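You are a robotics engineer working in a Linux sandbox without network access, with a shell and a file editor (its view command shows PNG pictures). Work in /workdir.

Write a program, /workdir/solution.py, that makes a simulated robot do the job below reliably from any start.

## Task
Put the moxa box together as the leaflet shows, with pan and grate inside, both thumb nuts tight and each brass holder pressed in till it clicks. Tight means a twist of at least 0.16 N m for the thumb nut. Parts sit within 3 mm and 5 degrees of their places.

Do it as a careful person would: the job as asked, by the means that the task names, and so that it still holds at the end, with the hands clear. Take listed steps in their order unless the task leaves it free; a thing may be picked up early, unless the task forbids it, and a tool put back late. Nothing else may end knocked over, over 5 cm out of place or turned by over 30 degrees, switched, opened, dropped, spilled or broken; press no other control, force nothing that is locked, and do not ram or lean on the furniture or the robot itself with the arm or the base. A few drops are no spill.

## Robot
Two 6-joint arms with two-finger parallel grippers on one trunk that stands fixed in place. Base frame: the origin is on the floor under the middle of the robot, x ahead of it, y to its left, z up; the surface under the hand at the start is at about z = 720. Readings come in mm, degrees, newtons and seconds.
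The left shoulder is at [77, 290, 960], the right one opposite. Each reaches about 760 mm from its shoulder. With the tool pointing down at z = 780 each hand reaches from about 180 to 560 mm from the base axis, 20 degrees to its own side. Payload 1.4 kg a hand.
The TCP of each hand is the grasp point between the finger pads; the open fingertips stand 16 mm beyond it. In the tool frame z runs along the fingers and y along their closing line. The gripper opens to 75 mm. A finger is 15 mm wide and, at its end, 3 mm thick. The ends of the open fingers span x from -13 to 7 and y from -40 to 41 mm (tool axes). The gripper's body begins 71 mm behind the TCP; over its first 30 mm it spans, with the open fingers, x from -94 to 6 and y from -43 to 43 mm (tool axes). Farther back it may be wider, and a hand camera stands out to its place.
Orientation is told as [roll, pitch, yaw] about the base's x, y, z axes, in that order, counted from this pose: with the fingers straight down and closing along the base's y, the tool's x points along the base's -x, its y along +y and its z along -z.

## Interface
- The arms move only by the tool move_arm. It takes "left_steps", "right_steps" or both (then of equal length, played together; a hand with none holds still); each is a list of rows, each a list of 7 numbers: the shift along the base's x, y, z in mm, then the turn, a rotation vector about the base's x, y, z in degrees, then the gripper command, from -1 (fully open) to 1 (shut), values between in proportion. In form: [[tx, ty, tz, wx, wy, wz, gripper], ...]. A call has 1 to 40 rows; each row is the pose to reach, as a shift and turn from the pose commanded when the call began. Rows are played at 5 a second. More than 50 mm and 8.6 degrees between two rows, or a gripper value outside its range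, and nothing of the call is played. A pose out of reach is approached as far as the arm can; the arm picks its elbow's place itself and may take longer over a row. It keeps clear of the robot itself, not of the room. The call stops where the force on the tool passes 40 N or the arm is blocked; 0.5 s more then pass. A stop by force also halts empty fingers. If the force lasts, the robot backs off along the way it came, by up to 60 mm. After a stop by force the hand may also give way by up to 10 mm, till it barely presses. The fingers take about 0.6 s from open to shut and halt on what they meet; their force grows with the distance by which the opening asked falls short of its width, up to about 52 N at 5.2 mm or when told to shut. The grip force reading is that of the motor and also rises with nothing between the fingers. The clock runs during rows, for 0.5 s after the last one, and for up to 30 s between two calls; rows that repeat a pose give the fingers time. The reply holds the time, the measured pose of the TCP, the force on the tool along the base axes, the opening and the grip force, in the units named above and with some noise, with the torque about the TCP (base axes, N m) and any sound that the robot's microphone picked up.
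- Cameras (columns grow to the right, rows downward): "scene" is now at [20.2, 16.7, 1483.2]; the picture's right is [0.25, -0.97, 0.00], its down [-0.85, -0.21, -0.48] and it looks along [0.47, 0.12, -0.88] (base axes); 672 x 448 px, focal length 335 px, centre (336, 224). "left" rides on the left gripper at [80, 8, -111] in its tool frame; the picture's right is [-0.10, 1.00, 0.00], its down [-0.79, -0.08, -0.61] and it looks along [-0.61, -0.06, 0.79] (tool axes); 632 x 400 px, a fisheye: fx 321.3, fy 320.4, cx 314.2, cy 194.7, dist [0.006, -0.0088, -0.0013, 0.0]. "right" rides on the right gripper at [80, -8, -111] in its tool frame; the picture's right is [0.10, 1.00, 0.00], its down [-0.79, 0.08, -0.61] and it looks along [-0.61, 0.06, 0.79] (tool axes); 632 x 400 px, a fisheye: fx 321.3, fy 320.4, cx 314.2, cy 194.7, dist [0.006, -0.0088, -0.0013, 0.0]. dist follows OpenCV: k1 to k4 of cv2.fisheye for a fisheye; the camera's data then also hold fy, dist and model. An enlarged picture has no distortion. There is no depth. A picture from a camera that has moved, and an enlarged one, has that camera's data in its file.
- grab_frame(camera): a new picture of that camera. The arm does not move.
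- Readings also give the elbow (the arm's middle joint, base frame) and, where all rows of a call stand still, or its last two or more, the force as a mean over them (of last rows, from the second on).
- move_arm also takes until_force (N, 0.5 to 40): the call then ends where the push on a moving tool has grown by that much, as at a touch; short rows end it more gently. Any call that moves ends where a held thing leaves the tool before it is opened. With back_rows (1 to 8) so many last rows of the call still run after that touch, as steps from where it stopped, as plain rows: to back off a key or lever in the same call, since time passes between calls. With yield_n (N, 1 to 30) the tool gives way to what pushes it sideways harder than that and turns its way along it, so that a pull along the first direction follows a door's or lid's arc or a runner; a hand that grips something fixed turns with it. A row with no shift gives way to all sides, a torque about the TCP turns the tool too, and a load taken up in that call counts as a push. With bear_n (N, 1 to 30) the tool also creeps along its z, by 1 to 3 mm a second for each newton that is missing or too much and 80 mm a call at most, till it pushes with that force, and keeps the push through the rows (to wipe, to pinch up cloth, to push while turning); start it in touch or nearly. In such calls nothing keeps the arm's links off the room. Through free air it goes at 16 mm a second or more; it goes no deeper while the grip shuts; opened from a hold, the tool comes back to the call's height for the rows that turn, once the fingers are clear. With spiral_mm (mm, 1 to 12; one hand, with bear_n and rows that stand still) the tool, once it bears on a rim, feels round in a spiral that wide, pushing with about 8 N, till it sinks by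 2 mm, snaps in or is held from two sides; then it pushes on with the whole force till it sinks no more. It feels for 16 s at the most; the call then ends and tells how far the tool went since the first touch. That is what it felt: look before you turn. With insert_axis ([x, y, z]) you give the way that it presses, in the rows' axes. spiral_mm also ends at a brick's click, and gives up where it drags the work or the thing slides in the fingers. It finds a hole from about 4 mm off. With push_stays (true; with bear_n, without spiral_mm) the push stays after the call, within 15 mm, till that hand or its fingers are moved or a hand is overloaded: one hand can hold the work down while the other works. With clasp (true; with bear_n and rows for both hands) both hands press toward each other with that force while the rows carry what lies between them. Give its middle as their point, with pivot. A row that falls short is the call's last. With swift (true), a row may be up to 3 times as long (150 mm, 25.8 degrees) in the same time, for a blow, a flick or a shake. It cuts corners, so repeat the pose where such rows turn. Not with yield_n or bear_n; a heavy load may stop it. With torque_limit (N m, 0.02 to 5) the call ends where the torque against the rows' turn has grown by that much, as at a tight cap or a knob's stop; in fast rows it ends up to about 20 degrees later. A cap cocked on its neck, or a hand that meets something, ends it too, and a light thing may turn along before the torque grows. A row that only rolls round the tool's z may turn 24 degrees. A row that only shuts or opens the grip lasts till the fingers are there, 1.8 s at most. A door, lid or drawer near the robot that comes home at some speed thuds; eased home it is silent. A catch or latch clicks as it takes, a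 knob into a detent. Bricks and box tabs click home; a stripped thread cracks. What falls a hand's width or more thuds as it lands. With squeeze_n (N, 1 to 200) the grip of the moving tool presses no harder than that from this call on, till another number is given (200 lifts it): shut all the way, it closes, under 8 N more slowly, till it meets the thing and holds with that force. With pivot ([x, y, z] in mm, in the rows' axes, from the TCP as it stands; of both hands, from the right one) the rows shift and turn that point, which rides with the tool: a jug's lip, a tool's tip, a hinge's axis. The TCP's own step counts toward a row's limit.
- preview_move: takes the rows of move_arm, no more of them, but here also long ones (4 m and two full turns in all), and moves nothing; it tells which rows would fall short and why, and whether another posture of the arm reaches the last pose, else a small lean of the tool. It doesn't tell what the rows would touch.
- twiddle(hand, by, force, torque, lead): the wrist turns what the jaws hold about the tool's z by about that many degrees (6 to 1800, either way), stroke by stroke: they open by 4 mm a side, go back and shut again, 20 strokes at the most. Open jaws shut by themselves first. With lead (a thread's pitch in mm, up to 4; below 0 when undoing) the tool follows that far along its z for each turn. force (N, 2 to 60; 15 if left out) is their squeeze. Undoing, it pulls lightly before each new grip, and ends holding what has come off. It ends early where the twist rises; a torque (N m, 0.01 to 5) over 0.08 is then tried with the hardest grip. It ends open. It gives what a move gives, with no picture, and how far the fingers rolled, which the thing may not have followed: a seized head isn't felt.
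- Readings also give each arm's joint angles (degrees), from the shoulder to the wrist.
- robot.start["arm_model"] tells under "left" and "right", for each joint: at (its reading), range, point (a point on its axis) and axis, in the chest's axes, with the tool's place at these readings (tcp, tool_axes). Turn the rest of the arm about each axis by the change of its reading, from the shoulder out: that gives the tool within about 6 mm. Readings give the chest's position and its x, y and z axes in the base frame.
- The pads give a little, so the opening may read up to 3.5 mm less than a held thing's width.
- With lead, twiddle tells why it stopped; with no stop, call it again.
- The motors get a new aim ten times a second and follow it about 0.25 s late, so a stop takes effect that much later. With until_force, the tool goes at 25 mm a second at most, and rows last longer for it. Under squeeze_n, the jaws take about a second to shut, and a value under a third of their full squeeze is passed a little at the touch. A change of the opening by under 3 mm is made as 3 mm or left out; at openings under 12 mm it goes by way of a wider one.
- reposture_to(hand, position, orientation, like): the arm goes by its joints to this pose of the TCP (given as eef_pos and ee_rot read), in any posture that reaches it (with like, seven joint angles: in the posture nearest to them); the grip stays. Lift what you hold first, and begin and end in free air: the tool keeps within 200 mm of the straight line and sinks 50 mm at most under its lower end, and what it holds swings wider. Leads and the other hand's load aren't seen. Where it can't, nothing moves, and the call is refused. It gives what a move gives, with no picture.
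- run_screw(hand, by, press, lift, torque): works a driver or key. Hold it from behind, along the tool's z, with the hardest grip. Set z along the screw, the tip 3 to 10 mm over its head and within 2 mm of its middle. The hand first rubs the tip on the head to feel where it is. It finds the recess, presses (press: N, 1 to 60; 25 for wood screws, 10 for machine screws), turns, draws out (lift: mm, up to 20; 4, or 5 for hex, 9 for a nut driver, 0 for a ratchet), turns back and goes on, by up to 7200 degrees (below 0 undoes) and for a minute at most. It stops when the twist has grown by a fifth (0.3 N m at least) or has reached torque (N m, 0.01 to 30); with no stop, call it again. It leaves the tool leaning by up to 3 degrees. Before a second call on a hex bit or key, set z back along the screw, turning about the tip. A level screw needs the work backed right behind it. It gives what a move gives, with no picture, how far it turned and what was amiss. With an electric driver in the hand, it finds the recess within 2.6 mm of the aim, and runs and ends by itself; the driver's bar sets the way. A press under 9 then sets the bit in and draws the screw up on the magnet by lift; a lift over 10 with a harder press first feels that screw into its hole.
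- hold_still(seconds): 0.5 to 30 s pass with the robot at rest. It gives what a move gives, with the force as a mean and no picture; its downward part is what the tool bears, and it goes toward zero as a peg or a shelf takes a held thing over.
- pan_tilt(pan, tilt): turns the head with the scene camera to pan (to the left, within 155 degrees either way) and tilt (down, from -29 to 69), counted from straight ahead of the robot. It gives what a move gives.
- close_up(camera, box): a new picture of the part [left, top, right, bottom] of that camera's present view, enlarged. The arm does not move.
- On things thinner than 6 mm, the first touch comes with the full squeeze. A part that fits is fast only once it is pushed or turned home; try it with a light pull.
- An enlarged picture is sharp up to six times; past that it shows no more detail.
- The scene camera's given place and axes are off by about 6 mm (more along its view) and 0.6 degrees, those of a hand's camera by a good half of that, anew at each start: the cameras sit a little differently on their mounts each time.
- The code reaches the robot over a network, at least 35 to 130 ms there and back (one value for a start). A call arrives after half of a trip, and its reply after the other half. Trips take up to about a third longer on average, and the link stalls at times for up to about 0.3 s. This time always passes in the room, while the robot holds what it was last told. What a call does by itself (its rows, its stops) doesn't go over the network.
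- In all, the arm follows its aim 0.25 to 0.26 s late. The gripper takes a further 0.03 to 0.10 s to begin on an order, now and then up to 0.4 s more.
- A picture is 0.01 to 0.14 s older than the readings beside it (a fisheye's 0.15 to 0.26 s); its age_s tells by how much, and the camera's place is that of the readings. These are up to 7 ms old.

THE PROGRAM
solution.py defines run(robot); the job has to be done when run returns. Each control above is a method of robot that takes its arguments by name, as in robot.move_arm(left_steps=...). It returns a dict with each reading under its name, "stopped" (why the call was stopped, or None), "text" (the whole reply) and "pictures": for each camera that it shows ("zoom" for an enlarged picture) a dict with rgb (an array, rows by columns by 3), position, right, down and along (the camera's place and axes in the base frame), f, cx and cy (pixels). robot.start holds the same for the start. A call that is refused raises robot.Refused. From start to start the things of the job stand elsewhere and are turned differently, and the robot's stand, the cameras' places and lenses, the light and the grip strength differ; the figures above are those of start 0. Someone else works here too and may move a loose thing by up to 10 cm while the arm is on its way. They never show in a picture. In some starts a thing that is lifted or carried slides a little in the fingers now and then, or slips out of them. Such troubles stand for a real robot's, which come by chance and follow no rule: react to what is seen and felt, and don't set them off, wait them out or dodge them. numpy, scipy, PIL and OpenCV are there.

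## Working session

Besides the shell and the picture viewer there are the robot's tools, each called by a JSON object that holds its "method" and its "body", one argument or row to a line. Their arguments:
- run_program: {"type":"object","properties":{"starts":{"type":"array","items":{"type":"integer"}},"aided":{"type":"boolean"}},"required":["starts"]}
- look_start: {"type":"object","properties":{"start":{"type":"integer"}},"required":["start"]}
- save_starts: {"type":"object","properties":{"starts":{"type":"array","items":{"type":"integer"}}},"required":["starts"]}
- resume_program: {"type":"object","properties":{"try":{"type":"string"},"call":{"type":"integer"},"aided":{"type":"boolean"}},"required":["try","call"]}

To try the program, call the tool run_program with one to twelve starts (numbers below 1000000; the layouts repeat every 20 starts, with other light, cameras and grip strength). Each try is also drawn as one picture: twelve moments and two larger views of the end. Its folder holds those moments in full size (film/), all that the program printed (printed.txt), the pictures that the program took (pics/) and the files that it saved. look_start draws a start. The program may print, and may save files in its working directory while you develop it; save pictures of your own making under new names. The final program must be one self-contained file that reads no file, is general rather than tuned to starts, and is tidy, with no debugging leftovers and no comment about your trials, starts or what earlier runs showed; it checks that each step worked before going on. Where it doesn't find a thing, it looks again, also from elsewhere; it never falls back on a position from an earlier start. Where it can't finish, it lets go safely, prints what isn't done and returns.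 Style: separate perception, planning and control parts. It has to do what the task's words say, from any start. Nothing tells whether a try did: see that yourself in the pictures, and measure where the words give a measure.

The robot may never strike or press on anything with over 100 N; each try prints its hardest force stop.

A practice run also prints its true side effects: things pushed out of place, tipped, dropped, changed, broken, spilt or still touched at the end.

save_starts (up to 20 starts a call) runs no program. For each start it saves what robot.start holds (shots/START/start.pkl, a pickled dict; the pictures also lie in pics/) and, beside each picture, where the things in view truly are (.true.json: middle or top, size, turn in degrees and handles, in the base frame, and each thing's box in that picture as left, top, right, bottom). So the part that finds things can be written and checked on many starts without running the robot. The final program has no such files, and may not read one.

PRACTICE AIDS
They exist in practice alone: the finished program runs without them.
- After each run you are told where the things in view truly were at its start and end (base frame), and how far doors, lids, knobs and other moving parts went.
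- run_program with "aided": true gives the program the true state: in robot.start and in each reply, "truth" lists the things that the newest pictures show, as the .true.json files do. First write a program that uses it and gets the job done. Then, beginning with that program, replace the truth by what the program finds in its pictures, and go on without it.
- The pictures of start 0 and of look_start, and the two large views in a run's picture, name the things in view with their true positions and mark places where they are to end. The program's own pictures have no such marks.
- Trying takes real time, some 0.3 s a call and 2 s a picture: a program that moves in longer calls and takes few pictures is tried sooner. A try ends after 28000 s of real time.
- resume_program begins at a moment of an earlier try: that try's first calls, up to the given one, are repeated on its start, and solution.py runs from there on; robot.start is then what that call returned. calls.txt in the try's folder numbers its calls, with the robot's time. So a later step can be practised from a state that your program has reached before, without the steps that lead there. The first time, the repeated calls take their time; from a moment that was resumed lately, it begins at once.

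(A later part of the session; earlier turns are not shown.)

```bash
cd /workdir && cat src/25_robot.py src/30_fit.py
```

```text
# ======================================================================================
# The robot's own shape
# ======================================================================================

DOWN = np.diag([-1.0, 1.0, -1.0])       # the tool's axes when it points straight down
OPEN = 75.0

# A finger's outline as its camera sees it: x, distance from the pad, z (tool axes).
FINGER_OUTLINE = np.array([(7, 20, -43), (7, 7.8, -14), (7, 3, 13), (6.2, 2.4, 16), (5.2, 0.3, 16), (-4.4, 0, 14),
                           (-10.4, 0, 8), (-16.6, 0, 1), (-24.6, 0.5, -8), (-40.7, 1.6, -26)])
# A finger's sections: z, the x of its back, its thickness.
FINGER_SECTIONS = [(16, -4, 3), (12, -7, 3.5), (8, -11, 4), (3, -15, 5), (-3, -20, 6), (-10, -27, 7), (-18, -34, 10),
                   (-27, -43, 14), (-37, -58, 18), (-48, -88, 23), (-60, -88, 24), (-71, -88, 24)]


def aimed(azimuth, lean):
    """The tool's axes when it leans from straight down toward an azimuth, with its camera trailing."""
    return rot_z(azimuth) @ rot_y(-lean) @ DOWN


def finger(points, width, side):
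    return (np.asarray(points, float) + [0, width / 2, 0]) * [1, side, 1]


@functools.cache
def hand_balls(width):
    """Balls that cover the hand, with a margin that grows toward the wrist: centres (tool axes) and radii."""
    rings = []
    for z, back, thickness in FINGER_SECTIONS:
        xy = Rect(7 - back, thickness, (7 + back) / 2, thickness / 2).rim(3.0 + 0.15 * (16 - z))[0]
        xy = np.vstack([xy, [(x, y) for x in (7, back) for y in (0, thickness)]])
        rings += [(finger(raised(xy, z), width, side), np.full(len(xy), 0.06 * (16 - z))) for side in (-1, 1)]
    body = [(x, y, -86, 19) for x in range(-80, -7, 18) for y in (-32, -11, 11, 32)]
    camera = [(80, 0, -111, 24), *[(x, 0, -111, 9) for x in range(10, 70, 10)]]
    wrist = [(-44, 0, z, 46) for z in (-120, -145, -170)]
    rest = np.array(body + camera + wrist, float)
    return stacked([*rings, (rest[:, :3], rest[:, 3])])


class Linkage:
    """An arm as it is drawn. Its joints: swing, shoulder, elbow, wrist pitch, wrist yaw, roll."""
    LOW, HIGH = rad([[-148, -88, 2, -72, -88, -118], [148, 118, 165, 88, 88, 118]])
    STIFFNESS = np.array([80, 80, 80, 10, 10, 10]) * 1e3        # N mm to the radian
    OFFSET, UPPER, FORE, WRIST, HAND = 20.0, 264.0, np.array([245.0, 0, 60]), 74.0, np.array([44, 0, 166.3])
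    LOWER, KINK = norm(FORE), np.arctan2(FORE[2], FORE[0])
    FLANGE = rot_y(np.pi / 2)
    DECK = Prism(Rect(344, 900), 0, 851, BLACK)

    def __init__(self, side):
        self.outward = 1 if side == "left" else -1
        self.base = np.array([60.0, 300 * self.outward, 960])
        self.foot = Prism(Disc(125, *self.base[:2]), 0, 1020, BLACK)

    def frames(self, q):
        """A point on each joint's axis, the axes, and the tool's pose."""
        swing = rot_z(q[0])
        shoulder = self.base + swing[:, 0] * self.OFFSET
        elbow = shoulder + swing @ rot_y(q[1])[:, 2] * self.UPPER
        wrist = elbow + swing @ rot_y(q[1] + q[2] - np.pi / 2) @ self.FORE
        pitch = swing @ rot_y(q[1] + q[2] + q[3] - np.pi / 2)
        knuckle = wrist + pitch[:, 0] * self.WRIST
        R = pitch @ rot_z(q[4]) @ rot_x(q[5]) @ self.FLANGE
        return (np.array([self.base, shoulder, elbow, wrist, knuckle, knuckle]),
                np.array([UP, swing[:, 1], swing[:, 1], swing[:, 1], pitch[:, 2], R[:, 2]]),
                pose(R, knuckle + R @ self.HAND))

    def tool(self, q):
        return self.frames(q)[2]

    def jacobian(self, q, point):
        """The step about a point on the tool that each joint makes."""
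        points, axes, _ = self.frames(q)
        return np.r_[np.cross(axes, point - points).T, axes.T]

    def loads(self, q):
        """Roughly, the torque of the arm's own weight on the shoulder, elbow and wrist joints, in N m."""
        points, axes, T = self.frames(q)
        ends = np.vstack([points[1:], T[:3, 3]])
        middles, weights = (ends[1:] + ends[:-1]) / 2, np.array([13, 10, 4, 4, 8]) * 1e-3
        moments = np.array([weights[j:] @ (middles[j:] - points[j + 1]) for j in range(4)])
        return moments[:, 0] * axes[1:5, 1] - moments[:, 1] * axes[1:5, 0]

    def solve(self, T):
        """The joints for a tool pose, or None where it is out of reach."""
        R = T[:3, :3]
        p = T[:3, 3] - R @ self.HAND - self.base
        swing = heading(p)
        z = R[:, 2] @ rot_z(swing)
        pitch, yaw = np.arctan2(-z[2], z[0]), np.arcsin(np.clip(z[1], -1, 1))
        rolled = (rot_z(swing) @ rot_y(pitch) @ rot_z(yaw)).T @ R @ self.FLANGE.T
        out, up = np.hypot(p[0], p[1]) - self.OFFSET - self.WRIST * np.cos(pitch), p[2] + self.WRIST * np.sin(pitch)
        cosine = (out ** 2 + up ** 2 - self.UPPER ** 2 - self.LOWER ** 2) / (2 * self.UPPER * self.LOWER)
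        if abs(cosine) > 1:
            return None
        bend = np.arccos(cosine)
        shoulder = np.arctan2(out, up) - np.arctan2(self.LOWER * np.sin(bend), self.UPPER + self.LOWER * cosine)
        elbow = bend + self.KINK
        return np.array([swing, shoulder, elbow, wrap(pitch - shoulder - elbow + np.pi / 2), yaw,
                         np.arctan2(rolled[2, 1], rolled[1, 1])])

    def room(self, q):
        """How far the hand is from what the robot keeps it out of: its deck, and the foot of the arm."""
        centres, radii = hand_balls(OPEN)
        points = apply(self.tool(q), centres[-34:])
        return (np.minimum(self.DECK.distance(points), self.foot.distance(points)) - radii[-34:]).min()

    def slack(self, q):
        """How far the joints are from the nearest stop, or the elbow from being nearly straight."""
        if q is None:
            return -np.pi
        return min((q - self.LOW).min(), (self.HIGH - q).min(), q[2] - self.KINK - rad(14))

# ======================================================================================
# Perception: pictures, and fitting solids to their edges
# ======================================================================================

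TONES = np.array([[0.2, 1.2, 0.0], [0.2, -1.2, 0.8], [0.2, 0.0, -0.8]], np.float32)   # brightness, two hues


class View:
    """A picture with its lens, and the pose (right, down, along) that its camera is taken to have."""

    def __init__(self, picture):
        self.rgb = np.asarray(picture["rgb"], np.float32)
        self.size = np.array(self.rgb.shape[1::-1])
        self.focal = np.array([picture["f"], picture.get("fy", picture["f"])], float)
        self.centre = np.array([picture["cx"], picture["cy"]]) - 0.5
        self.fisheye = picture.get("model") == "fisheye"
        self.bend = np.r_[1.0, picture["dist"]][::-1] if self.fisheye else None
        axes = np.c_[picture["right"], picture["down"], picture["along"]]
        self.given = pose(Rotation.from_matrix(axes).as_matrix(), picture["position"])
        self.pose = self.given
        self.hidden = np.zeros(self.rgb.shape[:2], np.uint8)
        self.tones = cv2.GaussianBlur(self.rgb @ TONES, (0, 0), 0.7)

    @property
    def eye(self):
        return self.pose[:3, 3]

    def project(self, points):
        p = (np.asarray(points, float) - self.eye) @ self.pose[:3, :3]
        if not self.fisheye:
            return self.centre + self.focal * p[..., :2] / np.maximum(p[..., 2:], 1.0)
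        off_axis = np.arctan2(norm(p[..., :2], axis=-1, keepdims=True), p[..., 2:]).clip(0, 1.5)
        return self.centre + self.focal * unit(p[..., :2]) * off_axis * np.polyval(self.bend, off_axis ** 2)

    def across(self, points, along):
        """The direction in the picture that is square to each edge."""
        return unit(self.project(points + 0.1 * along) - self.project(points))[:, ::-1] * [1, -1]

    def rays(self, pixels):
        p = (np.asarray(pixels, float) - self.centre) / self.focal
        if not self.fisheye:
            return unit(np.concatenate([p, np.ones_like(p[..., :1])], -1)) @ self.pose[:3, :3].T
        bent = off_axis = norm(p, axis=-1, keepdims=True)
        for _ in range(3):
            off_axis = bent / np.polyval(self.bend, off_axis ** 2)
        return np.concatenate([unit(p) * np.sin(off_axis), np.cos(off_axis)], -1) @ self.pose[:3, :3].T

    def on_level(self, pixels, z):
        """Where the rays of these pixels meet a level plane."""
        rays = self.rays(pixels)
        return self.eye + rays * (z - self.eye[2]) / np.minimum(rays[..., 2:], -1e-3)

    def scale(self, point):
        """Pixels to a millimetre at a point."""
        return self.focal[0] / norm(point - self.eye)

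    def shows(self, pixels, border=3):
        inside = np.all((pixels >= border) & (pixels < self.size - 1 - border), axis=-1)
        column, row = np.moveaxis(np.clip(np.rint(pixels), 0, self.size - 1).astype(int), -1, 0)
        return inside & (self.hidden[row, column] == 0)

    def hide(self, points):
        """Marks the outline round these points as covered by the robot."""
        pixels = self.project(points).clip(-5000, 5000).astype(np.int32)
        cv2.fillConvexPoly(self.hidden, cv2.convexHull(pixels), 1)

    def sample(self, image, pixels):
        flat = pixels.astype(np.float32).reshape(len(pixels), -1, 2)
        values = cv2.remap(image, flat, None, cv2.INTER_LINEAR, borderMode=cv2.BORDER_REPLICATE)
        return values.reshape(*pixels.shape[:-1], *image.shape[2:])


def expected_edges(view, bodies, others, spacing=7.0):
    """The edges that some bodies should show in a view: points, directions, steps in tone, gloss, trust."""
    found = [(np.zeros((0, 3)), np.zeros((0, 3)))]
    for body in bodies:
        eye = apply(inv(body.pose), view.eye)
        step = min(spacing / view.scale(body.middle), body.shape.reach / 6)
        found += [(apply(body.pose, points), along @ body.pose[:3, :3].T) for solid in body.shape.solids
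                  if solid.sharp for points, along in solid.edges(eye, step)]
    points, along = stacked(found)
    pixels, across = view.project(points), view.across(points, along)
    keep = np.flatnonzero(view.shows(pixels + 2 * across) & view.shows(pixels - 2 * across))
    if not len(keep):
        return points[keep], along[keep], np.zeros((0, 3)), np.zeros(0), np.zeros(0)
    everything = [*bodies, *others]
    depth = cast(everything, view.eye, unit(points[keep] - view.eye))[0]
    keep = keep[depth > norm(points[keep] - view.eye, axis=1) - 0.7]
    _, looks, index = cast(everything, view.eye, view.rays(np.vstack([pixels[keep] + s * across[keep]
                                                                      for s in (-1.3, 1.3)])))
    looks, index = looks.reshape(2, -1, 4), index.reshape(2, -1)
    contrast, gloss = (looks[1] - looks[0])[:, :3] @ TONES, looks[..., 3].max(0)
    clear = (norm(contrast, axis=1) > 9) | ((gloss > 0) & (index[0] != index[1]))
    clear &= index.min(0) >= 0
    trust = np.where((looks[..., 3].min(0) > 0) & (index[0] == index[1]), 0.2, 1.0)
    return points[keep[clear]], along[keep[clear]], contrast[clear], gloss[clear], trust[clear]


class Edges:
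    """Expected edges, and the steps in a picture that lie within some pixels of each."""

    def __init__(self, view, search, points, along, contrast, gloss=0.0, trust=1.0):
        self.view, self.points, self.trust = view, points, trust * np.ones(len(points))
        self.pixels, self.across = view.project(points), view.across(points, along)
        self.offsets = self.strengths = np.zeros((0, 1))
        if len(points):
            self.find(contrast, gloss, search)

    def __len__(self):
        return len(self.points)

    def find(self, contrast, gloss, search):
        """Notes, across each edge, the few steps in the picture that are most like the one expected."""
        s = np.arange(-search - 1.5, search + 1.6, 0.5)
        path = self.pixels[:, None] + s[:, None] * self.across[:, None]
        along = self.across[:, None, ::-1] * [-1, 1]
        tones = sum(self.view.sample(self.view.tones, path + t * along) for t in (-1.2, 0, 1.2)) / 3
        steps, s = tones[:, 4:] - tones[:, :-4], s[2:-2]
        size = norm(steps, axis=2)
        likeness = np.einsum("nsk,nk->ns", steps, unit(contrast)) / np.maximum(size, 1e-6)
        likeness = np.maximum(likeness, np.reshape(gloss, (-1, 1)))
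        before, here, after = size[:, :-2], size[:, 1:-1], size[:, 2:]
        peak = (here >= before) & (here > after) & self.view.shows(path[:, 3:-3], 2)
        wanted = np.clip(0.3 * norm(contrast, axis=1, keepdims=True), 7, 20)
        strength = peak * np.clip((here - 2) / wanted, 0, 1) ** 2 * np.clip((likeness[:, 1:-1] - 0.2) / 0.5, 0, 1)
        place = s[1:-1] + 0.25 * (after - before) / np.maximum(2 * here - before - after, 1e-6)
        best = np.argsort(-strength * (1 + here / 100), axis=1)[:, :5]
        self.offsets = np.take_along_axis(place, best, 1).clip(-999, 999)
        self.strengths = np.take_along_axis(strength, best, 1)

    def slopes(self, about):
        """How each edge moves across itself, in pixels, with a step of its body about a point."""
        by_shift = np.stack([((self.view.project(self.points + 0.1 * e) - self.pixels) * self.across).sum(1) * 10
                             for e in np.eye(3)], 1)
        return np.c_[by_shift, np.cross(self.points - about, by_shift)]

    def pull(self, moves, blur):
        """For edges moved by so much: how far off the picture's steps lie, and how much each counts."""
        gaps = self.offsets - moves[:, None]
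        weights = self.strengths * np.exp(-0.5 * (gaps / blur) ** 2)
        total = weights.sum(1)
        return (weights * gaps).sum(1) / np.maximum(total, 1e-9), self.trust * total / (total + 0.15)

    def match(self, moves, blur):
        """For edges moved by so much: how well the picture bears each out, from 0 to 1."""
        gaps = (self.offsets.T.astype(np.float32) - moves.T[..., None, :].astype(np.float32)) / blur
        return (self.strengths.T * np.exp(-0.5 * gaps ** 2)).max(-2).T


def spreads(shift, turn):
    """The covariance of a step with these spreads, in mm and degrees, along the base's axes."""
    return np.diag(np.r_[np.ones(3) * shift, np.ones(3) * rad(turn)] ** 2)


def first_step(edge_sets, slopes, doubt, so_far, reach):
    """The best of a grid of steps along the two directions in which doubt moves the edges most."""
    root = np.linalg.cholesky(doubt)
    _, sizes, ways = np.linalg.svd(np.vstack(slopes) @ root, full_matrices=False)
    ways = (root @ ways[:2].T) / sizes[:2] * np.sqrt(sum(map(len, slopes)) / 2)
    ticks = np.linspace(-reach, reach, 2 * min(int(reach / 1.5), 10) + 1)
    steps = ways @ np.reshape(np.meshgrid(ticks, ticks), (2, -1))
    blur = max(1.3, reach / 10)
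    score = sum(e.trust @ e.match(J @ steps, blur) for e, J in zip(edge_sets, slopes))
    whole = steps + so_far[:, None]
    score = score / sum(e.trust.sum() for e in edge_sets) - 0.008 * (whole * np.linalg.solve(doubt, whole)).sum(0)
    return steps[:, score.argmax()]


def solve_step(edge_sets, about, doubt, so_far, reach):
    """The step that brings edges onto their pictures, and the information that the pictures hold on it."""
    edge_sets = [e for e in edge_sets if len(e)]
    slopes = [e.slopes(about) for e in edge_sets]
    step, prior = np.zeros(6), inv(doubt)
    if reach > 4 and sum(map(len, slopes)) > 6:
        step = first_step(edge_sets, slopes, doubt, so_far, reach)
    for width in np.geomspace(max(1.5, reach / 4), max(0.9, reach / 12), 10):
        information, gradient = np.zeros((6, 6)), np.zeros(6)
        for edges, J in zip(edge_sets, slopes):
            gaps, weights = edges.pull(J @ step, width)
            weights = weights / (0.35 * width) ** 2 / (1 + weights.sum() / 40)
            information += J.T @ (J * weights[:, None])
            gradient += J.T @ (weights * gaps)
        step += np.linalg.solve(information + prior, gradient - prior @ (step + so_far))
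    return step, information


@dataclass
class Fit:
    pose: np.ndarray
    information: np.ndarray     # on a step about the point that the fit turned round
    match: float                # the share of the expected edges that the pictures show
    count: float


def mean_match(edge_sets, step, about, blur):
    count = sum(e.trust.sum() for e in edge_sets)
    return sum(e.trust @ e.match(e.slopes(about) @ step, blur) for e in edge_sets if len(e)) / max(count, 1), count


def fit_body(views, body, others, doubt, search, rounds=3):
    """Fits a body's pose to views; doubt is the covariance of its pose, search how far to look in mm."""
    T, about = body.pose, body.middle
    scale = max(view.scale(about) for view in views)
    for reach in np.geomspace(max(search * scale, 3.0), 3.0, rounds):
        edge_sets = [Edges(view, reach, *expected_edges(view, [body.at(T)], others)) for view in views]
        step, information = solve_step(edge_sets, about, doubt, step_between(body.pose, T, about), reach)
        T = moved(T, step, about)
    return Fit(T, information, *mean_match(edge_sets, step, about, max(1.0, 0.4 * scale)))


def fit_camera(views, expected, doubt, about):
    """Fits the common pose of views to the edges that are expected in each; doubt is its covariance."""
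    first = views[0].pose
    search = 3 * np.sqrt(np.trace(doubt[3:, 3:]) / 3 + np.trace(doubt[:3, :3]) / 3 / norm(about - first[:3, 3]) ** 2)
    search = min(search, 0.14) * max(view.focal[0] for view in views)
    for reach in np.geomspace(max(search, 4.0), 3.0, 2 + int(search > 8) + int(search > 25)):
        edge_sets = [Edges(view, reach, *expected(view)) for view in views]
        step, information = solve_step(edge_sets, about, doubt, step_between(views[0].pose, first, about), reach)
        for view in views:
            view.pose = inv(moved(np.eye(4), step, about)) @ view.pose
    return Fit(views[0].pose, information, *mean_match(edge_sets, step, about, 1.0))
```

```bash
cd /workdir && cat src/35_calibration.py src/40_survey.py
```

```text
# ======================================================================================
# Perception: where the hands and the cameras truly are
# ======================================================================================

class Calibration:
    """A Kalman filter for what lies between an arm's readings and the true poses of its tool and camera."""
    OFFSETS, SAG, BASE, MOUNT, REST = slice(0, 6), slice(6, 10), slice(10, 16), slice(16, 22), slice(22, 28)
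    SPREADS = np.r_[rad([2.2] * 6 + [0.3] * 4), 8, 8, 6, rad([0.7, 0.7, 0.1]), 4, 3, 5, rad([0.3] * 3),
                    0.6, 0.6, 0.6, rad([0.2] * 3)]

    def __init__(self, linkage, mount):
        self.linkage, self.drawn_mount = linkage, mount
        self.state, self.covariance = np.zeros(len(self.SPREADS)), np.diag(self.SPREADS ** 2)
        self.last, self.unbase = None, np.eye(4)

    def bend(self, q, x):
        return x[self.OFFSETS] + np.r_[0, x[self.SAG] * self.linkage.loads(q), 0]

    def tool(self, q, x=None):
        x = self.state if x is None else x
        T = moved(self.linkage.tool(q + self.bend(q, x)), x[self.BASE], self.linkage.base)
        return moved(T, x[self.REST], T[:3, 3])

    def mount(self, x=None):
        return moved(self.drawn_mount, (self.state if x is None else x)[self.MOUNT], self.drawn_mount[:3, 3])

    def joints(self, T):
        """The readings at which the tool truly has a pose, or None where it is out of reach."""
        x = self.state
        q = self.linkage.solve(self.unbase @ moved(T, -x[self.REST], T[:3, 3]))
        return None if q is None else q - self.bend(q - self.bend(q, x), x)

    def rough_joints(self, T):
        """The same to about a degree, but quicker."""
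        q = self.linkage.solve(self.unbase @ T)
        return None if q is None else q - self.state[self.OFFSETS]

    def arrive(self, q):
        """What the model leaves unexplained holds only near the posture where it was seen."""
        kept = 0.0 if self.last is None else 0.95 * np.exp(-norm(q - self.last) / 0.8)
        self.last = q
        self.state[self.REST] *= kept
        self.covariance[self.REST] *= kept
        self.covariance[:, self.REST] *= kept
        self.covariance[self.REST, self.REST] += np.diag((1 - kept ** 2) * self.SPREADS[self.REST] ** 2)

    def learn(self, views, camera_of, expected, about, slack=1.0):
        """Fits the views' pose to the expected edges; camera_of gives that pose for a state."""
        prior = camera_of(self.state)
        H = np.column_stack([step_between(prior, camera_of(self.state + nudge), about)
                             for nudge in np.diag(self.SPREADS / 100)]) / (self.SPREADS / 100)
        doubt = H @ self.covariance @ H.T + spreads(0.15, 0.04) * slack ** 2
        for view in views:
            view.pose = prior
        fit = fit_camera(views, expected, doubt, about)
        if fit.match < 0.5 or fit.count < 40:
            for view in views:
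                view.pose = prior
            return False
        gain = self.covariance @ H.T @ inv(doubt)
        self.state = self.state + gain @ step_between(prior, fit.pose, about)
        self.covariance = self.covariance - gain @ (doubt - inv(fit.information + inv(doubt))) @ gain.T
        self.unbase = inv(moved(np.eye(4), self.state[self.BASE], self.linkage.base))
        return True


class Camera:
    """Takes pictures, and gives each its true pose and the outline of what the robot covers."""

    def __init__(self, robot, name):
        self.robot, self.name = robot, name

    def frame(self):
        return self.placed(View(self.robot.grab_frame(camera=self.name)["pictures"][self.name]))

    def enlarge(self, whole, middle, size):
        size = np.minimum(size, whole.size)
        corner = np.clip(middle - size / 2, 0, whole.size - size)
        box = [int(v) for v in np.r_[corner, corner + size]]
        return self.placed(View(self.robot.close_up(camera=self.name, box=box)["pictures"]["zoom"]))

    def zoom(self, whole, points, most):
        """An enlarged picture, at most so many times, that holds these points."""
        pixels = whole.project(points)
        form = np.full(2, whole.size[0]) if whole.fisheye else whole.size
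        share = max(1 / most, 1.25 * (np.ptp(pixels, axis=0) / form).max())
        return self.enlarge(whole, (pixels.min(0) + pixels.max(0)) / 2, form * min(share, (whole.size / form).min()))


class HandCamera(Camera):
    def __init__(self, robot, arm):
        super().__init__(robot, arm.side)
        self.arm, self.model = arm, arm.model

    def placed(self, view):
        T, width = self.arm.tool, self.arm.width
        view.pose = T @ self.model.mount()
        view.hidden[:] = 0
        tip, root = FINGER_OUTLINE[1:], [*FINGER_OUTLINE[[0, 1, 8, 9]], (7, 25, -52), (7, 25, -71), (-88, 25, -48),
                                         (-60, 0, -48), (7, 0, -71)]
        for points, side in itertools.product((tip, root), (-1, 1)):
            view.hide(apply(T, np.vstack([finger(points + np.array(margin), width, side)
                                          for margin in ((0.3, 0.4, 0.4), (0, -0.4, 0))])))
        view.hide(apply(T, list(itertools.product((-94, 8), (-60, -20, 20, 60), (-57, -101)))))
        if view.fisheye:
            rows, columns = np.indices(view.hidden.shape)
            view.hidden[np.hypot(columns - view.centre[0], rows - view.centre[1]) > 1.04 * view.focal[0]] = 1
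        return view

    def learn_mount(self, whole):
        """Finds how the camera sits on the hand, from the outlines of the empty fingers."""
        outlines = [finger(FINGER_OUTLINE, self.arm.width, side)[::side] for side in (-1, 1)]
        view = self.zoom(whole, apply(self.arm.tool, np.vstack(outlines)), 3)
        view.hidden[:] = 0
        points, along = stacked(line(a, b, 1.2) for outline in outlines for a, b in zip(outline, outline[1:]))

        def expected(view):
            shown = view.shows(view.project(points))
            return points[shown], along[shown], np.tile([-50.0, 0, 0], (shown.sum(), 1))

        return self.model.learn([view], self.model.mount, expected, np.zeros(3))

    def learn_pose(self, views, scene, held=None):
        """Finds where the hand truly is, from the things in the views that stay put."""
        q = self.arm.joints
        self.model.arrive(q)
        landmarks = scene.fixtures + [part for part in scene.seated if part.shape is LID]
        others = scene.bodies(*landmarks) + ([held] if held else [])
        found = any(self.model.learn(views, lambda x: self.model.tool(q, x) @ self.model.mount(x),
                                     lambda view: expected_edges(view, landmarks, others, 9.0),
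                                     self.arm.tool[:3, 3], slack) for slack in (1, 25))
        for view in views:
            self.placed(view)
        return found


class HeadCamera(Camera):
    def __init__(self, robot, arms):
        super().__init__(robot, "scene")
        self.arms, self.error = arms, np.eye(4)

    def placed(self, view):
        view.pose = view.given @ self.error
        view.hidden[:] = 0
        ball = unit(np.array([p for p in itertools.product((-1, 0, 1), repeat=3) if any(p)], float))
        for arm in self.arms:
            joints = arm.linkage.frames(arm.joints)[0]
            for a, b in zip(joints[:4], joints[1:]):
                view.hide(np.vstack([a + 60 * ball, b + 60 * ball]))
            centres, radii = hand_balls(OPEN)
            view.hide(np.vstack(apply(arm.tool, centres[::2])[:, None] + (radii[::2, None, None] + 14) * ball))
        return view

    def tiles(self, whole, points):
        """Enlarged pictures that together hold these points."""
        pixels, size = whole.project(points).clip(0, whole.size), whole.size / 3
        low, high = pixels.min(0) + size / 2, pixels.max(0) - size / 2
        columns, rows = (np.linspace(a, b, 1 + int(np.ceil(max(b - a, 0) / (s - 4)))) for a, b, s in zip(low, high, size))
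        return [self.enlarge(whole, np.array(middle), size) for middle in itertools.product(columns, rows)]

    def learn_pose(self, scene):
        """Ties the camera to the scene's fixtures."""
        whole = self.frame()
        views = [whole, *self.tiles(whole, scene.fixtures[0].skin)]
        others = scene.bodies(*scene.fixtures)
        for chosen, doubt in (([whole], spreads(8, 1)), (views[1:], spreads(3, 0.5))):
            fit = fit_camera(chosen, lambda view: expected_edges(view, scene.fixtures, others, 9.0), doubt,
                             scene.box.middle)
            self.error = inv(whole.given) @ fit.pose
            for view in views:
                self.placed(view)
        return fit.match > 0.45


# ======================================================================================
# Perception: finding the board and the loose parts
# ======================================================================================

TABLE_HEIGHT = 720.0
WORK_AREA = np.array([[-275.0, -600], [290, 560]])      # corners on the table, from the board's middle
CELL = 2.5


def balanced(rgb, seen):
    """Colours with the light's cast taken out; walls and table are nearly grey."""
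    shown = rgb[seen]
    bright = shown[(shown.min(1) > np.percentile(shown.min(1), 60)) & (shown.max(1) < 252)]
    return rgb / np.median(bright / bright[:, 1:2], axis=0) if len(bright) > 100 else rgb


def find_board(view):
    """The rough pose of the green work board, or None."""
    r, g, b = np.moveaxis(balanced(cv2.blur(view.rgb, (3, 3)), view.hidden == 0), -1, 0)
    green = (g - (r + b) / 2 > 0.06 * g) & (g > r) & (g > 45) & (view.hidden == 0)
    green = cv2.morphologyEx(green.astype(np.uint8), cv2.MORPH_OPEN, np.ones((3, 3)))
    count, labels, stats, _ = cv2.connectedComponentsWithStats(green)
    large = [k for k in range(1, count) if stats[k, cv2.CC_STAT_AREA] > 400]
    if not large:
        return None
    points = view.on_level(np.argwhere(np.isin(labels, large))[:, ::-1], TABLE_HEIGHT + 14)
    middle, size, angle = cv2.minAreaRect(points[:, :2].astype(np.float32))
    if abs(min(size) - 320) > 40 or abs(max(size) - 860) > 70:
        return None
    return pose(rot_z(wrap(rad(angle if size[0] < size[1] else angle + 90), np.pi)), (*middle, TABLE_HEIGHT))


class Chart:
    """What pictures from one eye show of the work area, laid out flat."""

    def __init__(self, views, scene):
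        xs, ys = (np.arange(a, b, CELL) for a, b in WORK_AREA.T)
        self.points = apply(scene.pose, np.stack(np.broadcast_arrays(xs[None], ys[:, None], 16.0), -1))
        self.eye, self.yaw = views[0].eye, heading(scene.pose[:, 0])
        rgb, self.seen = np.zeros(self.points.shape, np.float32), np.zeros(self.points.shape[:2], bool)
        for view in views:
            pixels = view.project(self.points)
            shown = view.shows(pixels, 1)
            rgb[shown] = view.sample(cv2.blur(view.rgb, (2, 2)), pixels + 0.5)[shown]
            self.seen |= shown
        self.rgb = balanced(rgb, self.seen).astype(np.float32) if self.seen.any() else rgb

    def cue(self, shape):
        """From 0 to 1, how much each cell has the colour that marks a shape."""
        r, g, b = np.moveaxis(self.rgb + 6, -1, 0)
        bright, warm = self.rgb.max(2) + 6, (r - b) / r
        around = cv2.morphologyEx(bright, cv2.MORPH_CLOSE, np.ones((21, 21)))
        cue = {PAN: lambda: np.minimum((0.3 - warm) * 8, (0.09 - (2 * g - r - b) / (2 * g)) * 25),
               GRATE: lambda: (0.6 - bright / np.median(bright[self.seen])) * 5,
               LID: lambda: (warm - 0.2) * 8,
               NUT: lambda: np.minimum((0.7 - bright / around) * 4, (0.45 - warm) * 6),
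               HOLDER: lambda: (warm - 0.5) * 4,
               STICK: lambda: ((g - r) / g - 0.2) * 6}[shape]()
        return np.clip(cue, 0, 1) * self.seen

    def peaks(self, score, least, apart):
        """The cells, best first, that beat all others within so many mm."""
        size = int(2 * apart / CELL) | 1
        cells = np.argwhere((score > least) & (score >= cv2.dilate(score, np.ones((size, size)))))
        return sorted(map(tuple, cells), key=lambda cell: -score[cell])

    def spots(self, shape):
        """Where small parts of a shape may be, best first; each with no known heading."""
        blur = {STICK: 3, NUT: 8, HOLDER: 11}[shape] / CELL
        score = cv2.GaussianBlur(self.cue(shape).astype(np.float32), (0, 0), blur)
        return [(self.points[cell], None) for cell in self.peaks(score, 0.3 if shape is NUT else 0.15, 12)]

    def rectangles(self, shape):
        """Where a plate may be, and its heading, best first."""
        tones = self.rgb @ TONES
        dx, dy = (cv2.Sobel(tones, cv2.CV_32F, *order) / 4 for order in ((1, 0), (0, 1)))
        xx, xy, yy = ((a * b).sum(2) for a, b in ((dx, dx), (dx, dy), (dy, dy)))
        inner = cv2.erode(self.seen.astype(np.uint8), np.ones((3, 3)))
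        half, cue = shape.solids[0].outline.half / CELL, self.cue(shape).astype(np.float32)
        grid = np.stack(np.meshgrid(*[np.arange(-50, 51)] * 2), -1)
        yaws, scores = rad(np.arange(0, 180, 6)), []
        for yaw in yaws:
            local, score = grid @ rot_z(yaw)[:2, :2], 1.0
            for k, (c, s) in enumerate(rot_z(yaw)[:2, :2].T):
                square = np.sqrt(np.maximum(c * c * xx + 2 * c * s * xy + s * s * yy, 0))
                steps = np.clip((square - 0.7 * np.sqrt(xx + yy)) / 4, 0, 1).astype(np.float32) * inner
                steps = cv2.dilate(steps, np.ones((3, 3)))
                for sign in (-1, 1):
                    side = (abs(local[..., k] - sign * half[k]) < 0.8) & (abs(local[..., 1 - k]) < half[1 - k])
                    score = score * (0.1 + cv2.filter2D(steps, -1, side / side.sum()))
            inside = np.all(abs(local) < half, axis=-1)
            scores.append(np.abs(score) ** 0.25 * (0.3 + 0.7 * cv2.filter2D(cue, -1, inside / inside.sum())))
        best, turn = np.max(scores, 0), np.argmax(scores, 0)
        return [(self.points[cell], self.yaw + yaws[turn[cell]]) for cell in self.peaks(best, 0.3, 25)]


def postures(shape, yaw):
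    """The ways in which a part may have come to rest."""
    if shape in PLATES:
        return [rot_z(yaw)]
    tilts = {NUT: {0: 1, 45: 8, 90: 12}, HOLDER: {0: 1, 180: 1, 81: 14}, STICK: {90: 24}}[shape]
    return [rot_z(2 * np.pi * k / n) @ rot_y(rad(tilt)) for tilt, n in tilts.items() for k in range(n)]


def rested(scene, body, *but):
    """The body let down on what is under it; a plate may tip over an edge."""
    if body.shape not in PLATES:
        under = scene.heights(body.middle + raised(Disc(8).rim(9)[0], 0), *but).max()
        return body.at(shifted(body.pose, UP * (under - body.skin[:, 2].min())))
    half = body.shape.solids[0].outline.half - 3
    local = raised(np.array(list(itertools.product(*np.linspace(-half, half, 13).T))), 0)
    under = scene.heights(apply(body.pose, local), *but)
    plane = linprog([0, 0, 1], -np.c_[local[:, :2], np.ones(len(local))], -under, bounds=(None, None)).x
    R = body.pose[:3, :3] @ rot_between(UP, unit(np.r_[-plane[:2], 1]))
    return body.at(pose(R, (*body.pose[:2, 3], plane[2])))


def levelled(body):
    """A plate laid flat, with its heading kept; other parts stay as they are."""
    return body.at(pose(rot_z(heading(body.pose[:, 0])), body.pose[:3, 3])) if body.shape in PLATES else body


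def mark_of(shape):
    """The point in a shape that its colour marks."""
    return UP * {STICK: 19.5}.get(shape, shape.solids[0].high / 2 if shape in PLATES else shape.height / 2)


def guesses(scene, shape, eye, point, yaw, *but):
    """The resting poses of a part whose mark lies on the ray from the eye through a point."""
    mark, ray, found = mark_of(shape), unit(point - eye), []
    first_hit = eye[2] + ray[2] * min(cast(scene.bodies(*but), eye, ray[None])[0][0], norm(point - eye) + 50)
    for R, level in itertools.product(postures(shape, yaw), {round(first_hit), TABLE_HEIGHT, TABLE_HEIGHT + 14}):
        level -= (shape.skin @ R[2] - mark @ R[2]).min()
        for _ in range(2):
            at = eye + ray * (level - eye[2]) / ray[2]
            body = rested(scene, Body(shape, pose(R, at - R @ mark)), *but)
            level = apply(body.pose, mark)[2]
        steady = not 0.5 < body.tilt < 1 or np.ptp(scene.heights(body.middle + raised(Disc(40).rim(9)[0], 0), *but)) > 5
        if abs(level - at[2]) < 3 and steady and not any(np.allclose(body.pose, b.pose, atol=0.2) for b in found):
            found.append(body)
    return [body for body in found if shape in PLATES or scene.has_room(body, *but)]


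def resting_doubt(body, shift):
    """The covariance of the pose of a part that was seen to rest somewhere."""
    if body.shape in PLATES:
        return spreads([shift, shift, 0.3], [0.3 + (body.tilt > 0.03)] * 2 + [4])
    standing = abs(body.axis[2]) > 0.995
    return spreads([shift, shift, 0.3 if standing else 0.8], 0.5 if standing else [4, 4, 12])


def identify(scene, views, bodies, *but):
    """The guess that fits the views best, with its match."""
    others = scene.bodies(*but)

    def tried(body, search, rounds):
        fit = fit_body(views, body, others, resting_doubt(body, 0.7 * search), search, rounds)
        return fit.match * min(1, fit.count / 36) + 0.06 * (body.tilt < 0.1), body.at(fit.pose)

    rough = sorted((tried(body, 9, 2) for body in bodies), key=lambda pair: -pair[0])
    return max((tried(rested(scene, levelled(body), *but), 3, 2) for _, body in rough[:4]), key=lambda pair: pair[0])


def in_stands(scene, camera, whole):
    """Notes the sticks that stand in their stands."""
    for stand in scene.stands:
        stick = Body(STICK, stand.pose)
        if scene.missing(STICK) and all(body.distance(stick.middle) > 3 for body in scene.loose):
            fit = fit_body([camera.zoom(whole, stick.skin, 6)], stick, scene.bodies(), spreads([1, 1, 0.5], 2), 4)
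            if fit.match > 0.4 and fit.count > 15:
                scene.note(stick.at(fit.pose))


def sightings(scene, camera, whole, chart, shape):
    """What may be a part of this shape, with its match, in the order of promise."""
    marks = chart.rectangles(shape) if shape in PLATES else chart.spots(shape)
    for point, yaw in sorted(marks, key=lambda mark: on_wood(scene, chart.eye, mark[0])):
        bodies = [] if explained(scene, shape, chart.eye, point) else guesses(scene, shape, chart.eye, point, yaw)
        if bodies:
            view = camera.zoom(whole, np.vstack([body.skin for body in bodies]), 3 if whole.fisheye else 6)
            match, body = identify(scene, [view], bodies)
            yield match * (0.55 if on_wood(scene, chart.eye, point) else 1), body


def search(scene, camera, whole, views):
    """Looks in the views for all parts whose place isn't known, and notes those that it finds."""
    in_stands(scene, camera, whole)
    wanted = [shape for shape in (LID, GRATE, PAN, HOLDER, NUT, STICK) if scene.missing(shape)]
    chart = Chart(views, scene) if wanted else None
    for shape in wanted:
        doubtful = []
        for match, body in sightings(scene, camera, whole, chart, shape):
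            if match < 0.65 or not scene.note(body):
                doubtful.append((match, body))
            if not scene.missing(shape) or len(doubtful) > 5:
                break
        for match, body in sorted(doubtful, key=lambda pair: -pair[0]):
            if match > 0.3:
                scene.note(body)


def known_round(scene, eye, point, diameter):
    """The finishes and shapes of the known things that the eye should see round a point."""
    bodies = scene.bodies()
    _, looks, index = cast(bodies, eye, unit(point + raised(Disc(diameter).rim(9)[0], 0) - eye))
    return looks, [bodies[k].shape for k in index if k >= 0]


def explained(scene, shape, eye, point):
    """Whether a thing that is known already accounts for what shows at a point."""
    looks, shapes = known_round(scene, eye, point, 8)
    return (np.sum(looks[:, :3].max(1) < 120) if shape is NUT else shapes.count(shape)) > len(looks) / 2


def on_wood(scene, eye, point):
    """Whether wood is known to be at a point; its colour and its holes can pass for small parts."""
    looks, shapes = known_round(scene, eye, point, 30)
    return sum(shape in (BOX, LID) for shape in shapes) > len(looks) / 2


def still_there(scene, views, body):
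    """Whether the views bear a body out, or don't show its place."""
    fit = fit_body(views, body, scene.bodies(body), spreads(0.7, 1), 2, 1)
    return fit.match > 0.35 or fit.count < 8


def survey(scene, head):
    """Brings the list of loose parts up to date with the head's camera."""
    whole = head.frame()
    corners = apply(scene.pose, list(itertools.product(*WORK_AREA.T, [0])))
    views = head.tiles(whole, corners)
    scene.loose = [body for body in scene.loose if still_there(scene, views, body)]
    search(scene, head, whole, views)
```

```bash
cd /workdir && cat src/45_inspect.py src/50_planning.py
```

```text
# ======================================================================================
# Perception: a close look with a hand's camera
# ======================================================================================

def close_views(camera, whole, *bodies):
    """The view that shows some bodies best: an enlarged one where they are small enough."""
    points = np.vstack([body.skin for body in bodies])
    fits = np.ptp(whole.project(points), axis=0).max() < 0.6 * whole.size[1]
    return [camera.zoom(whole, points, 3)] if fits else [whole]


def find_again(scene, camera, whole, body):
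    """A loose part as it shows from close by, or None where it isn't about where it was."""
    views = close_views(camera, whole, body)
    rivals = []
    if body.shape not in PLATES and not scene.stand_of(body):
        rivals = guesses(scene, body.shape, whole.eye, apply(body.pose, mark_of(body.shape)), None, body)
    others = scene.bodies(body)
    seen = [identify(scene, views, group, body) for group in ([body], rivals) if group and not scene.stand_of(body)]
    if len(seen) == 2 and seen[1][0] > seen[0][0] + 0.05:
        body = seen[1][1]
    elif seen:
        body = seen[0][1]
    shaky = 5 if body.shape in PLATES and body.tilt > 0.03 else 0.3
    fit = fit_body(views, body, others, resting_doubt(body, 3) + spreads([0, 0, 0.8], [shaky, shaky, 0]), 5)
    return body.at(fit.pose) if fit.match > 0.35 and fit.count > 20 else None


def see_held(scene, camera, views, slip):
    """The part in a hand as it shows, or None; it may have slid by about so many mm and degrees."""
    arm = camera.arm
    part, R = arm.load, arm.tool[:3, :3]
    pads = np.eye(6)
    pads[:3, :3] = pads[3:, 3:] = R
    pads[:3, 3:] = np.cross(R.T, part.middle - apply(arm.tool, (0, 0, 9))).T
    doubt = pads @ spreads([slip, 0.4, slip], [0.7, 2 * slip, 0.7]) @ pads.T
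    doubt[3:, 3:] += np.outer(part.axis, part.axis) * rad(slip) ** 2
    fit = fit_body(views, part, scene.bodies(), doubt, 2.5 * slip + 0.03 * part.shape.radius, 4)
    return part.at(fit.pose) if fit.match > 0.4 and fit.count > 20 else None


# ======================================================================================
# Planning: grips
# ======================================================================================

@dataclass(frozen=True)
class Handle:
    """A round stretch of a part that the pads can bear on, in heights above the end that is down."""
    width: float
    low: float
    high: float
    tips: tuple                 # how far down the fingertips may go
    squeeze: float = 200        # no limit
    flipped: bool = False       # whether the part's top is the end that is down


HANDLES = {PAN: [Handle(16, 2, 18, (6,))], GRATE: [Handle(16, 4, 18, (7,))], LID: [Handle(22, 10, 36, (15,))],
           NUT: [Handle(24.6, 0, 16, (3.5,)), Handle(24.6, 2, 18, (3.5,), flipped=True)],
           HOLDER: [Handle(31, 18, 32, (20.5, 15)), Handle(24, 14, 31, (17,), flipped=True)],
           STICK: [Handle(18, 0, 90, (62,), 12), Handle(18, 0, 90, (62,), 12, flipped=True)]}
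PAD_POINTS = [(-1, 0, 9), (1, 0, 13)]       # where a part's axis may cross the pads (tool axes)
APPROACH_GAP, RELEASE_GAP = 6.0, 4.0        # between an open finger and the part
SPINS = rad(np.arange(0, 360, 15))


@dataclass(eq=False)
class Grip:
    """A way to hold a part."""
    handle: Handle
    hold: np.ndarray            # the part's pose in the tool's axes
    lean: float                 # between the fingers and the part's axis, in degrees
    cost: float

    def tool(self, part, spin=0.0):
        """The tool's pose at a part, turned about the part's axis."""
        return part.pose @ pose(rot_z(spin)) @ inv(self.hold)

    def spin_of(self, part, T):
        """The spin that brings the tool nearest to a pose."""
        R = part.pose[:3, :3].T @ T[:3, :3] @ self.hold[:3, :3]
        return np.arctan2(R[1, 0] - R[0, 1], R[0, 0] + R[1, 1])


def end_over_end(shape):
    return pose(rot_y(np.pi), UP * shape.height)


@functools.cache
def grips(shape):
    """The grips that have the fingers on either side of a part's axis, with enough of it on the pads."""
    found = []
    for handle, pad, lean in itertools.product(HANDLES[shape], PAD_POINTS, range(-65, 71, 5)):
        R = aimed(0, rad(lean))
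        end_up = end_over_end(shape) if handle.flipped else np.eye(4)
        for tips in handle.tips:
            drop = -((np.array([(7, 0, 16), (-5, 0, 16)]) - pad) @ R[2]).min()
            T = pose(R, UP * (tips + drop) - R @ pad)
            x, _, z = apply(inv(T), np.outer(np.arange(handle.low, handle.high, 0.5), UP)).T
            bearing = 0.5 * np.sum((x < 6) & (z < 15) & (z > -5) & (x > z - 19.5))
            if bearing >= 4:
                found.append(Grip(handle, inv(end_up @ T), lean, 0.12 * max(0, 10 - bearing) + 0.012 * abs(lean - 25)))
    return found


# ======================================================================================
# Planning: room and reach
# ======================================================================================

def gaps(points, radii, bodies):
    """How near some balls come to each body that is anywhere near them."""
    middle = points.mean(0)
    reach = norm(points - middle, axis=1).max() + np.max(radii) + 30
    return np.array([np.min(body.distance(points) - radii) for body in bodies if body.distance(middle) < reach] + [99])


def hand_gaps(T, width, bodies):
    centres, radii = hand_balls(round(width))
    return gaps(apply(T, centres), radii, bodies)


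def crowding(T, width, bodies):
    """The cost of how near the hand comes to things."""
    room = hand_gaps(T, width, bodies)
    return np.inf if room.min() < 1.2 else 0.1 * np.maximum(8 - room, 0).sum()


def strain(arm, T, rise):
    """The cost of an arm's posture at a tool pose, which it has to leave by rising."""
    q = arm.model.rough_joints(T)
    slack = arm.linkage.slack(q)
    if slack > rad(2):
        risen = arm.model.rough_joints(shifted(T, UP * rise))
        slack = min(slack, arm.linkage.slack(risen) + rad(4))
    if slack <= rad(2) or T[0, 3] < 400 and min(arm.linkage.room(q), arm.linkage.room(risen)) < 8:
        return np.inf
    return 3 * max(0, 1 - slack / rad(25)) ** 2 + 0.25 * (q[4] ** 2 + q[5] ** 2 / 2)


def cheapest(options, further_cost):
    """The best of (cost, choice) pairs, where a further cost is slow to work out; or (inf, None)."""
    best = (np.inf, None)
    for cost, choice in sorted(options, key=lambda option: option[0]):
        if cost >= best[0]:
            break
        best = min(best, (cost + further_cost(choice), choice), key=lambda option: option[0])
    return best


@dataclass(eq=False)
class Stop:
    """A pose of the hand at which it takes or leaves a part."""
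    tool: np.ndarray
    cost: float
    width: float
    obstacles: list

    def crowding(self):
        return crowding(self.tool, self.width, self.obstacles)


def stops(arm, grip, part, spins, gap, rise, obstacles):
    """The poses in reach at which the hand has a part in a grip, by the index of their spin."""
    tools = [grip.tool(part, spin) for spin in spins]
    costs = [strain(arm, T, rise) if T[2, 2] < -0.3 else np.inf for T in tools]
    return {k: Stop(T, cost, grip.handle.width + 2 * gap, [part, *obstacles])
            for k, (T, cost) in enumerate(zip(tools, costs)) if cost < np.inf}


def pick_stops(scene, arm, grip, part):
    levelled_y = part.at(pose(rot_z(heading(part.axis)) @ rot_y(part.tilt), part.pose[:3, 3]))
    return stops(arm, grip, levelled_y if part.shape.round else part, SPINS, APPROACH_GAP, 50, scene.bodies(part))


def seat_stops(scene, arm, grip, seat, spins, *but):
    goal = scene.goal(seat)
    if grip.handle.flipped:
        goal = goal.at(goal.pose @ end_over_end(goal.shape))
    return stops(arm, grip, goal, spins, RELEASE_GAP, seat.hover, scene.bodies(*but))


# ======================================================================================
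# Planning: which arm takes a part, how, and where to
# ======================================================================================

SHARED = np.array([400.0, 30, TABLE_HEIGHT])        # both arms reach round here with ease


@dataclass(eq=False)
class Transfer:
    """An arm takes a part to a seat or, with no seat, to where it is easier to take."""
    arm: "Arm"
    part: Body
    grip: Grip
    pick: Stop
    drop: Stop
    seat: Seat = None

    def crowding(self):
        return self.pick.crowding if self.pick.crowding == np.inf else self.pick.crowding + self.drop.crowding


def transfers(scene, arms, part, drops_of, seat=None):
    """All pairs of a pick and a drop, with their costs; a plate has to keep its heading or turn half round."""
    for arm, grip in itertools.product(arms, grips(part.shape)):
        picks = pick_stops(scene, arm, grip, part)
        for (k, drop), (i, pick) in itertools.product(drops_of(arm, grip) if picks else [], picks.items()):
            if part.shape.round or (i - k) % (len(SPINS) // 2) == 0:
                yield grip.cost + pick.cost + 1.5 * drop.cost, Transfer(arm, part, grip, pick, drop, seat)


def to_seat(scene, arms, part, seat):
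    """The best transfer that brings a part to a seat in one go, with its cost."""
    def drops_of(arm, grip):
        usable = 10 <= grip.lean <= (40 if part.shape is NUT else 65) and (part.shape is STICK or not grip.handle.flipped)
        return seat_stops(scene, arm, grip, seat, SPINS, part).items() if usable else []

    return cheapest(transfers(scene, arms, part, drops_of, seat), Transfer.crowding)


def free_spots(scene, part):
    """The part as it would stand on free places of the board: where both arms reach, and near each."""
    others = scene.bodies(part, scene.booth, scene.board)
    spots = [part.at(scene.pose @ pose(at=(x, y, 14))) for x in (-120, -90, -60) for y in range(-390, 391, 30)]
    free = [spot for spot in spots if scene.board.distance(spot.skin * [1, 1, 0] + UP * spot.pose[2, 3]).max() < 5
            and gaps(spot.skin, 0, others).min() > (20 if part.shape in PLATES else 35)]
    anchors = SHARED + [(0, 0, 0), (0, 70, 0), (-100, -270, 0), (-100, 230, 0)] if free else []
    return list(dict.fromkeys(min(free, key=lambda spot: norm(spot.middle - anchor)) for anchor in anchors))


def righting_cost(scene, arms, part):
    """How hard it is to take a lying part so that it can then be stood up."""
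    steep = [grip for grip in grips(part.shape) if grip.lean in (-45, 55) and not grip.handle.flipped]
    return min((stop.cost + stop.crowding + (grip.lean < 0) for arm, grip in itertools.product(arms, steep)
                for stop in stops(arm, grip, part, [0.0, np.pi], APPROACH_GAP, 50, scene.bodies()).values()), default=6)


def to_board(scene, arms, part):
    """The best transfer that sets a part down on the board, as near to upright as the hand can turn it."""
    spots, others = free_spots(scene, part), scene.bodies(part)
    tilts = {0: 0, 9: 0.3, 18: 0.9, 81: 3, 95: 3.2, 108: 3.5, 180: 7} | ({27: 1.3} if part.shape is NUT else {})

    @functools.cache
    def laid(spot, azimuth, tilt):
        R = rot_z(rad(azimuth)) @ rot_y(rad(tilt))
        return rested(scene, part.at(pose(R, spot.middle - R @ part.shape.middle)), part)

    @functools.cache
    def what_follows(spot, azimuth, tilt):
        if 45 < abs(tilt) < 135:
            return min(righting_cost(scene, arms, laid(spot, azimuth, np.sign(tilt) * 85)), 6)
        return norm(spot.middle - SHARED) / 150

    def tilted_drops(arm, grip):
        for tilt in [sign * tilt for tilt in tilts for sign in (1, -1)[:1 + (0 < tilt < 180)]]:
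            lean = wrap(grip.lean - tilt + 180 * grip.handle.flipped, 360)
            for spot, azimuth in itertools.product(spots, range(0, 360, 30)) if -36 < lean < 46 else []:
                for stop in stops(arm, grip, laid(spot, azimuth, tilt), [0.0], RELEASE_GAP, 50, others).values():
                    stop.cost += tilts[abs(tilt)] + what_follows(spot, azimuth, tilt)
                    yield 0, stop

    def flat_drops(arm, grip):
        return [item for spot in spots for item in stops(arm, grip, spot, SPINS, RELEASE_GAP, 50, others).items()]

    return cheapest(transfers(scene, arms, part, tilted_drops if part.shape.round else flat_drops), Transfer.crowding)


def to_stand(scene, arms, stick):
    """The best transfer that brings a stick to the empty stand that is handiest, and handier than its own."""
    for stand in sorted(scene.stands, key=lambda stand: -stand.middle[1]):
        if stand is scene.stand_of(stick):
            break
        if all(scene.stand_of(other) is not stand for other in scene.loose):
            cost, way = to_seat(scene, arms, stick, Seat(STICK, apply(inv(scene.box.pose), stand.pose[:3, 3]), 18))
            if way:
                return cost, way
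    return np.inf, None


def next_transfer(scene, arms, seat):
    """What to do next to fill a seat, or None where no part can be taken."""
    def awkwardness(part):
        return round(part.tilt / 1.2) + norm(part.middle - arms[0].linkage.base) / 500

    for part in sorted((part for part in scene.loose if part.shape is seat.shape), key=awkwardness):
        _, direct = to_seat(scene, arms, part, seat)
        if direct and direct.grip.cost + direct.pick.cost + direct.pick.crowding < 3:
            return direct
        at_ease = part.shape.round and part.tilt < 0.2 and norm((part.middle - SHARED)[:2]) < 100
        _, detour = (0, None) if direct and at_ease else (to_stand if part.shape is STICK else to_board)(scene, arms, part)
        if direct and (not detour or detour.pick.cost + detour.pick.crowding > direct.pick.cost + direct.pick.crowding - 1.5):
            return direct
        if detour:
            return detour
    return None


# ======================================================================================
# Planning: paths
# ======================================================================================

def ramp(arm, a, b, speed=1.0):
    """Joint rows from a to b that start and end gently; speed is a share of the fastest."""
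    probes = [arm.linkage.tool(a + t * (b - a)) for t in np.linspace(0, 1, 7)]
    steps = np.array([step_between(A, B, A[:3, 3]) for A, B in zip(probes, probes[1:])])
    rows = 6 * max(norm(steps[:, :3], axis=1).max() / 45, norm(steps[:, 3:], axis=1).max() / rad(8)) / speed
    pace = np.ones(int(np.ceil(rows)) + 1)
    pace[[0, -1]] = 0.5
    return [a + t * (b - a) for t in np.cumsum(pace) / pace.sum()]


def room_at(arm, q, width, bodies):
    """How far the hand, and what it holds, are from the nearest thing."""
    T = arm.model.tool(q)
    room = min(hand_gaps(T, width, bodies).min(), arm.linkage.room(q) + 20)
    return min(room, gaps(apply(T, arm.held.skin), 0, bodies).min()) if arm.held else room


def lifted(arm, q, height):
    """The joints with the tool raised to a height, and drawn in where the arm's reach ends."""
    T = arm.model.tool(q)
    inward = unit((arm.linkage.base - T[:3, 3]) * [1, 1, 0])
    for back in range(0, 121, 15):
        raised_q = arm.model.joints(shifted(T, UP * max(height - T[2, 3], 0) + back * inward))
        if arm.linkage.slack(raised_q) > rad(-4):
            return raised_q
    return q


def route(arm, goal, width, bodies):
    """The corners of the lowest clear path to some joints, or of the clearest."""
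    start, best = arm.joints, (-np.inf, None)
    wanted = min(22, *(room_at(arm, q, width, bodies) - 3 for q in (start, goal)))
    lowest = min(arm.model.tool(q)[2, 3] for q in (start, goal))
    for height in lowest + np.arange(0, 280, 30):
        corners = [start, lifted(arm, start, height), lifted(arm, goal, height), goal]
        room = np.inf
        for leg, (a, b) in enumerate(zip(corners, corners[1:])):
            for t in spread(norm(b - a), 0.04):
                needed = wanted if leg != 1 else min(22, wanted + 100 * norm(b - a) * min(t, 1 - t))
                room = min(room, room_at(arm, a + t * (b - a), width, bodies) - needed)
        best = max(best, (room, corners[1:]), key=lambda option: option[0])
        if room >= 0:
            break
    return best[1]


def parking(board_y, side):
    """Where a hand waits, out of the other's way and of the head's view."""
    azimuth, y = (20, board_y + 330) if side == "left" else (-10, board_y - 490)
    return pose(aimed(rad(azimuth), rad(10)), (230, y, 1030))


def tips_clear(T, part):
    """How far the hand has to rise from a pose for its fingertips to be over a part."""
    near = part.skin[norm((part.skin - T[:3, 3])[:, :2], axis=1) < 35]
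    return near[:, 2].max() + 3 - apply(T, [(7, 0, 16), (-5, 0, 16)])[:, 2].min()
```

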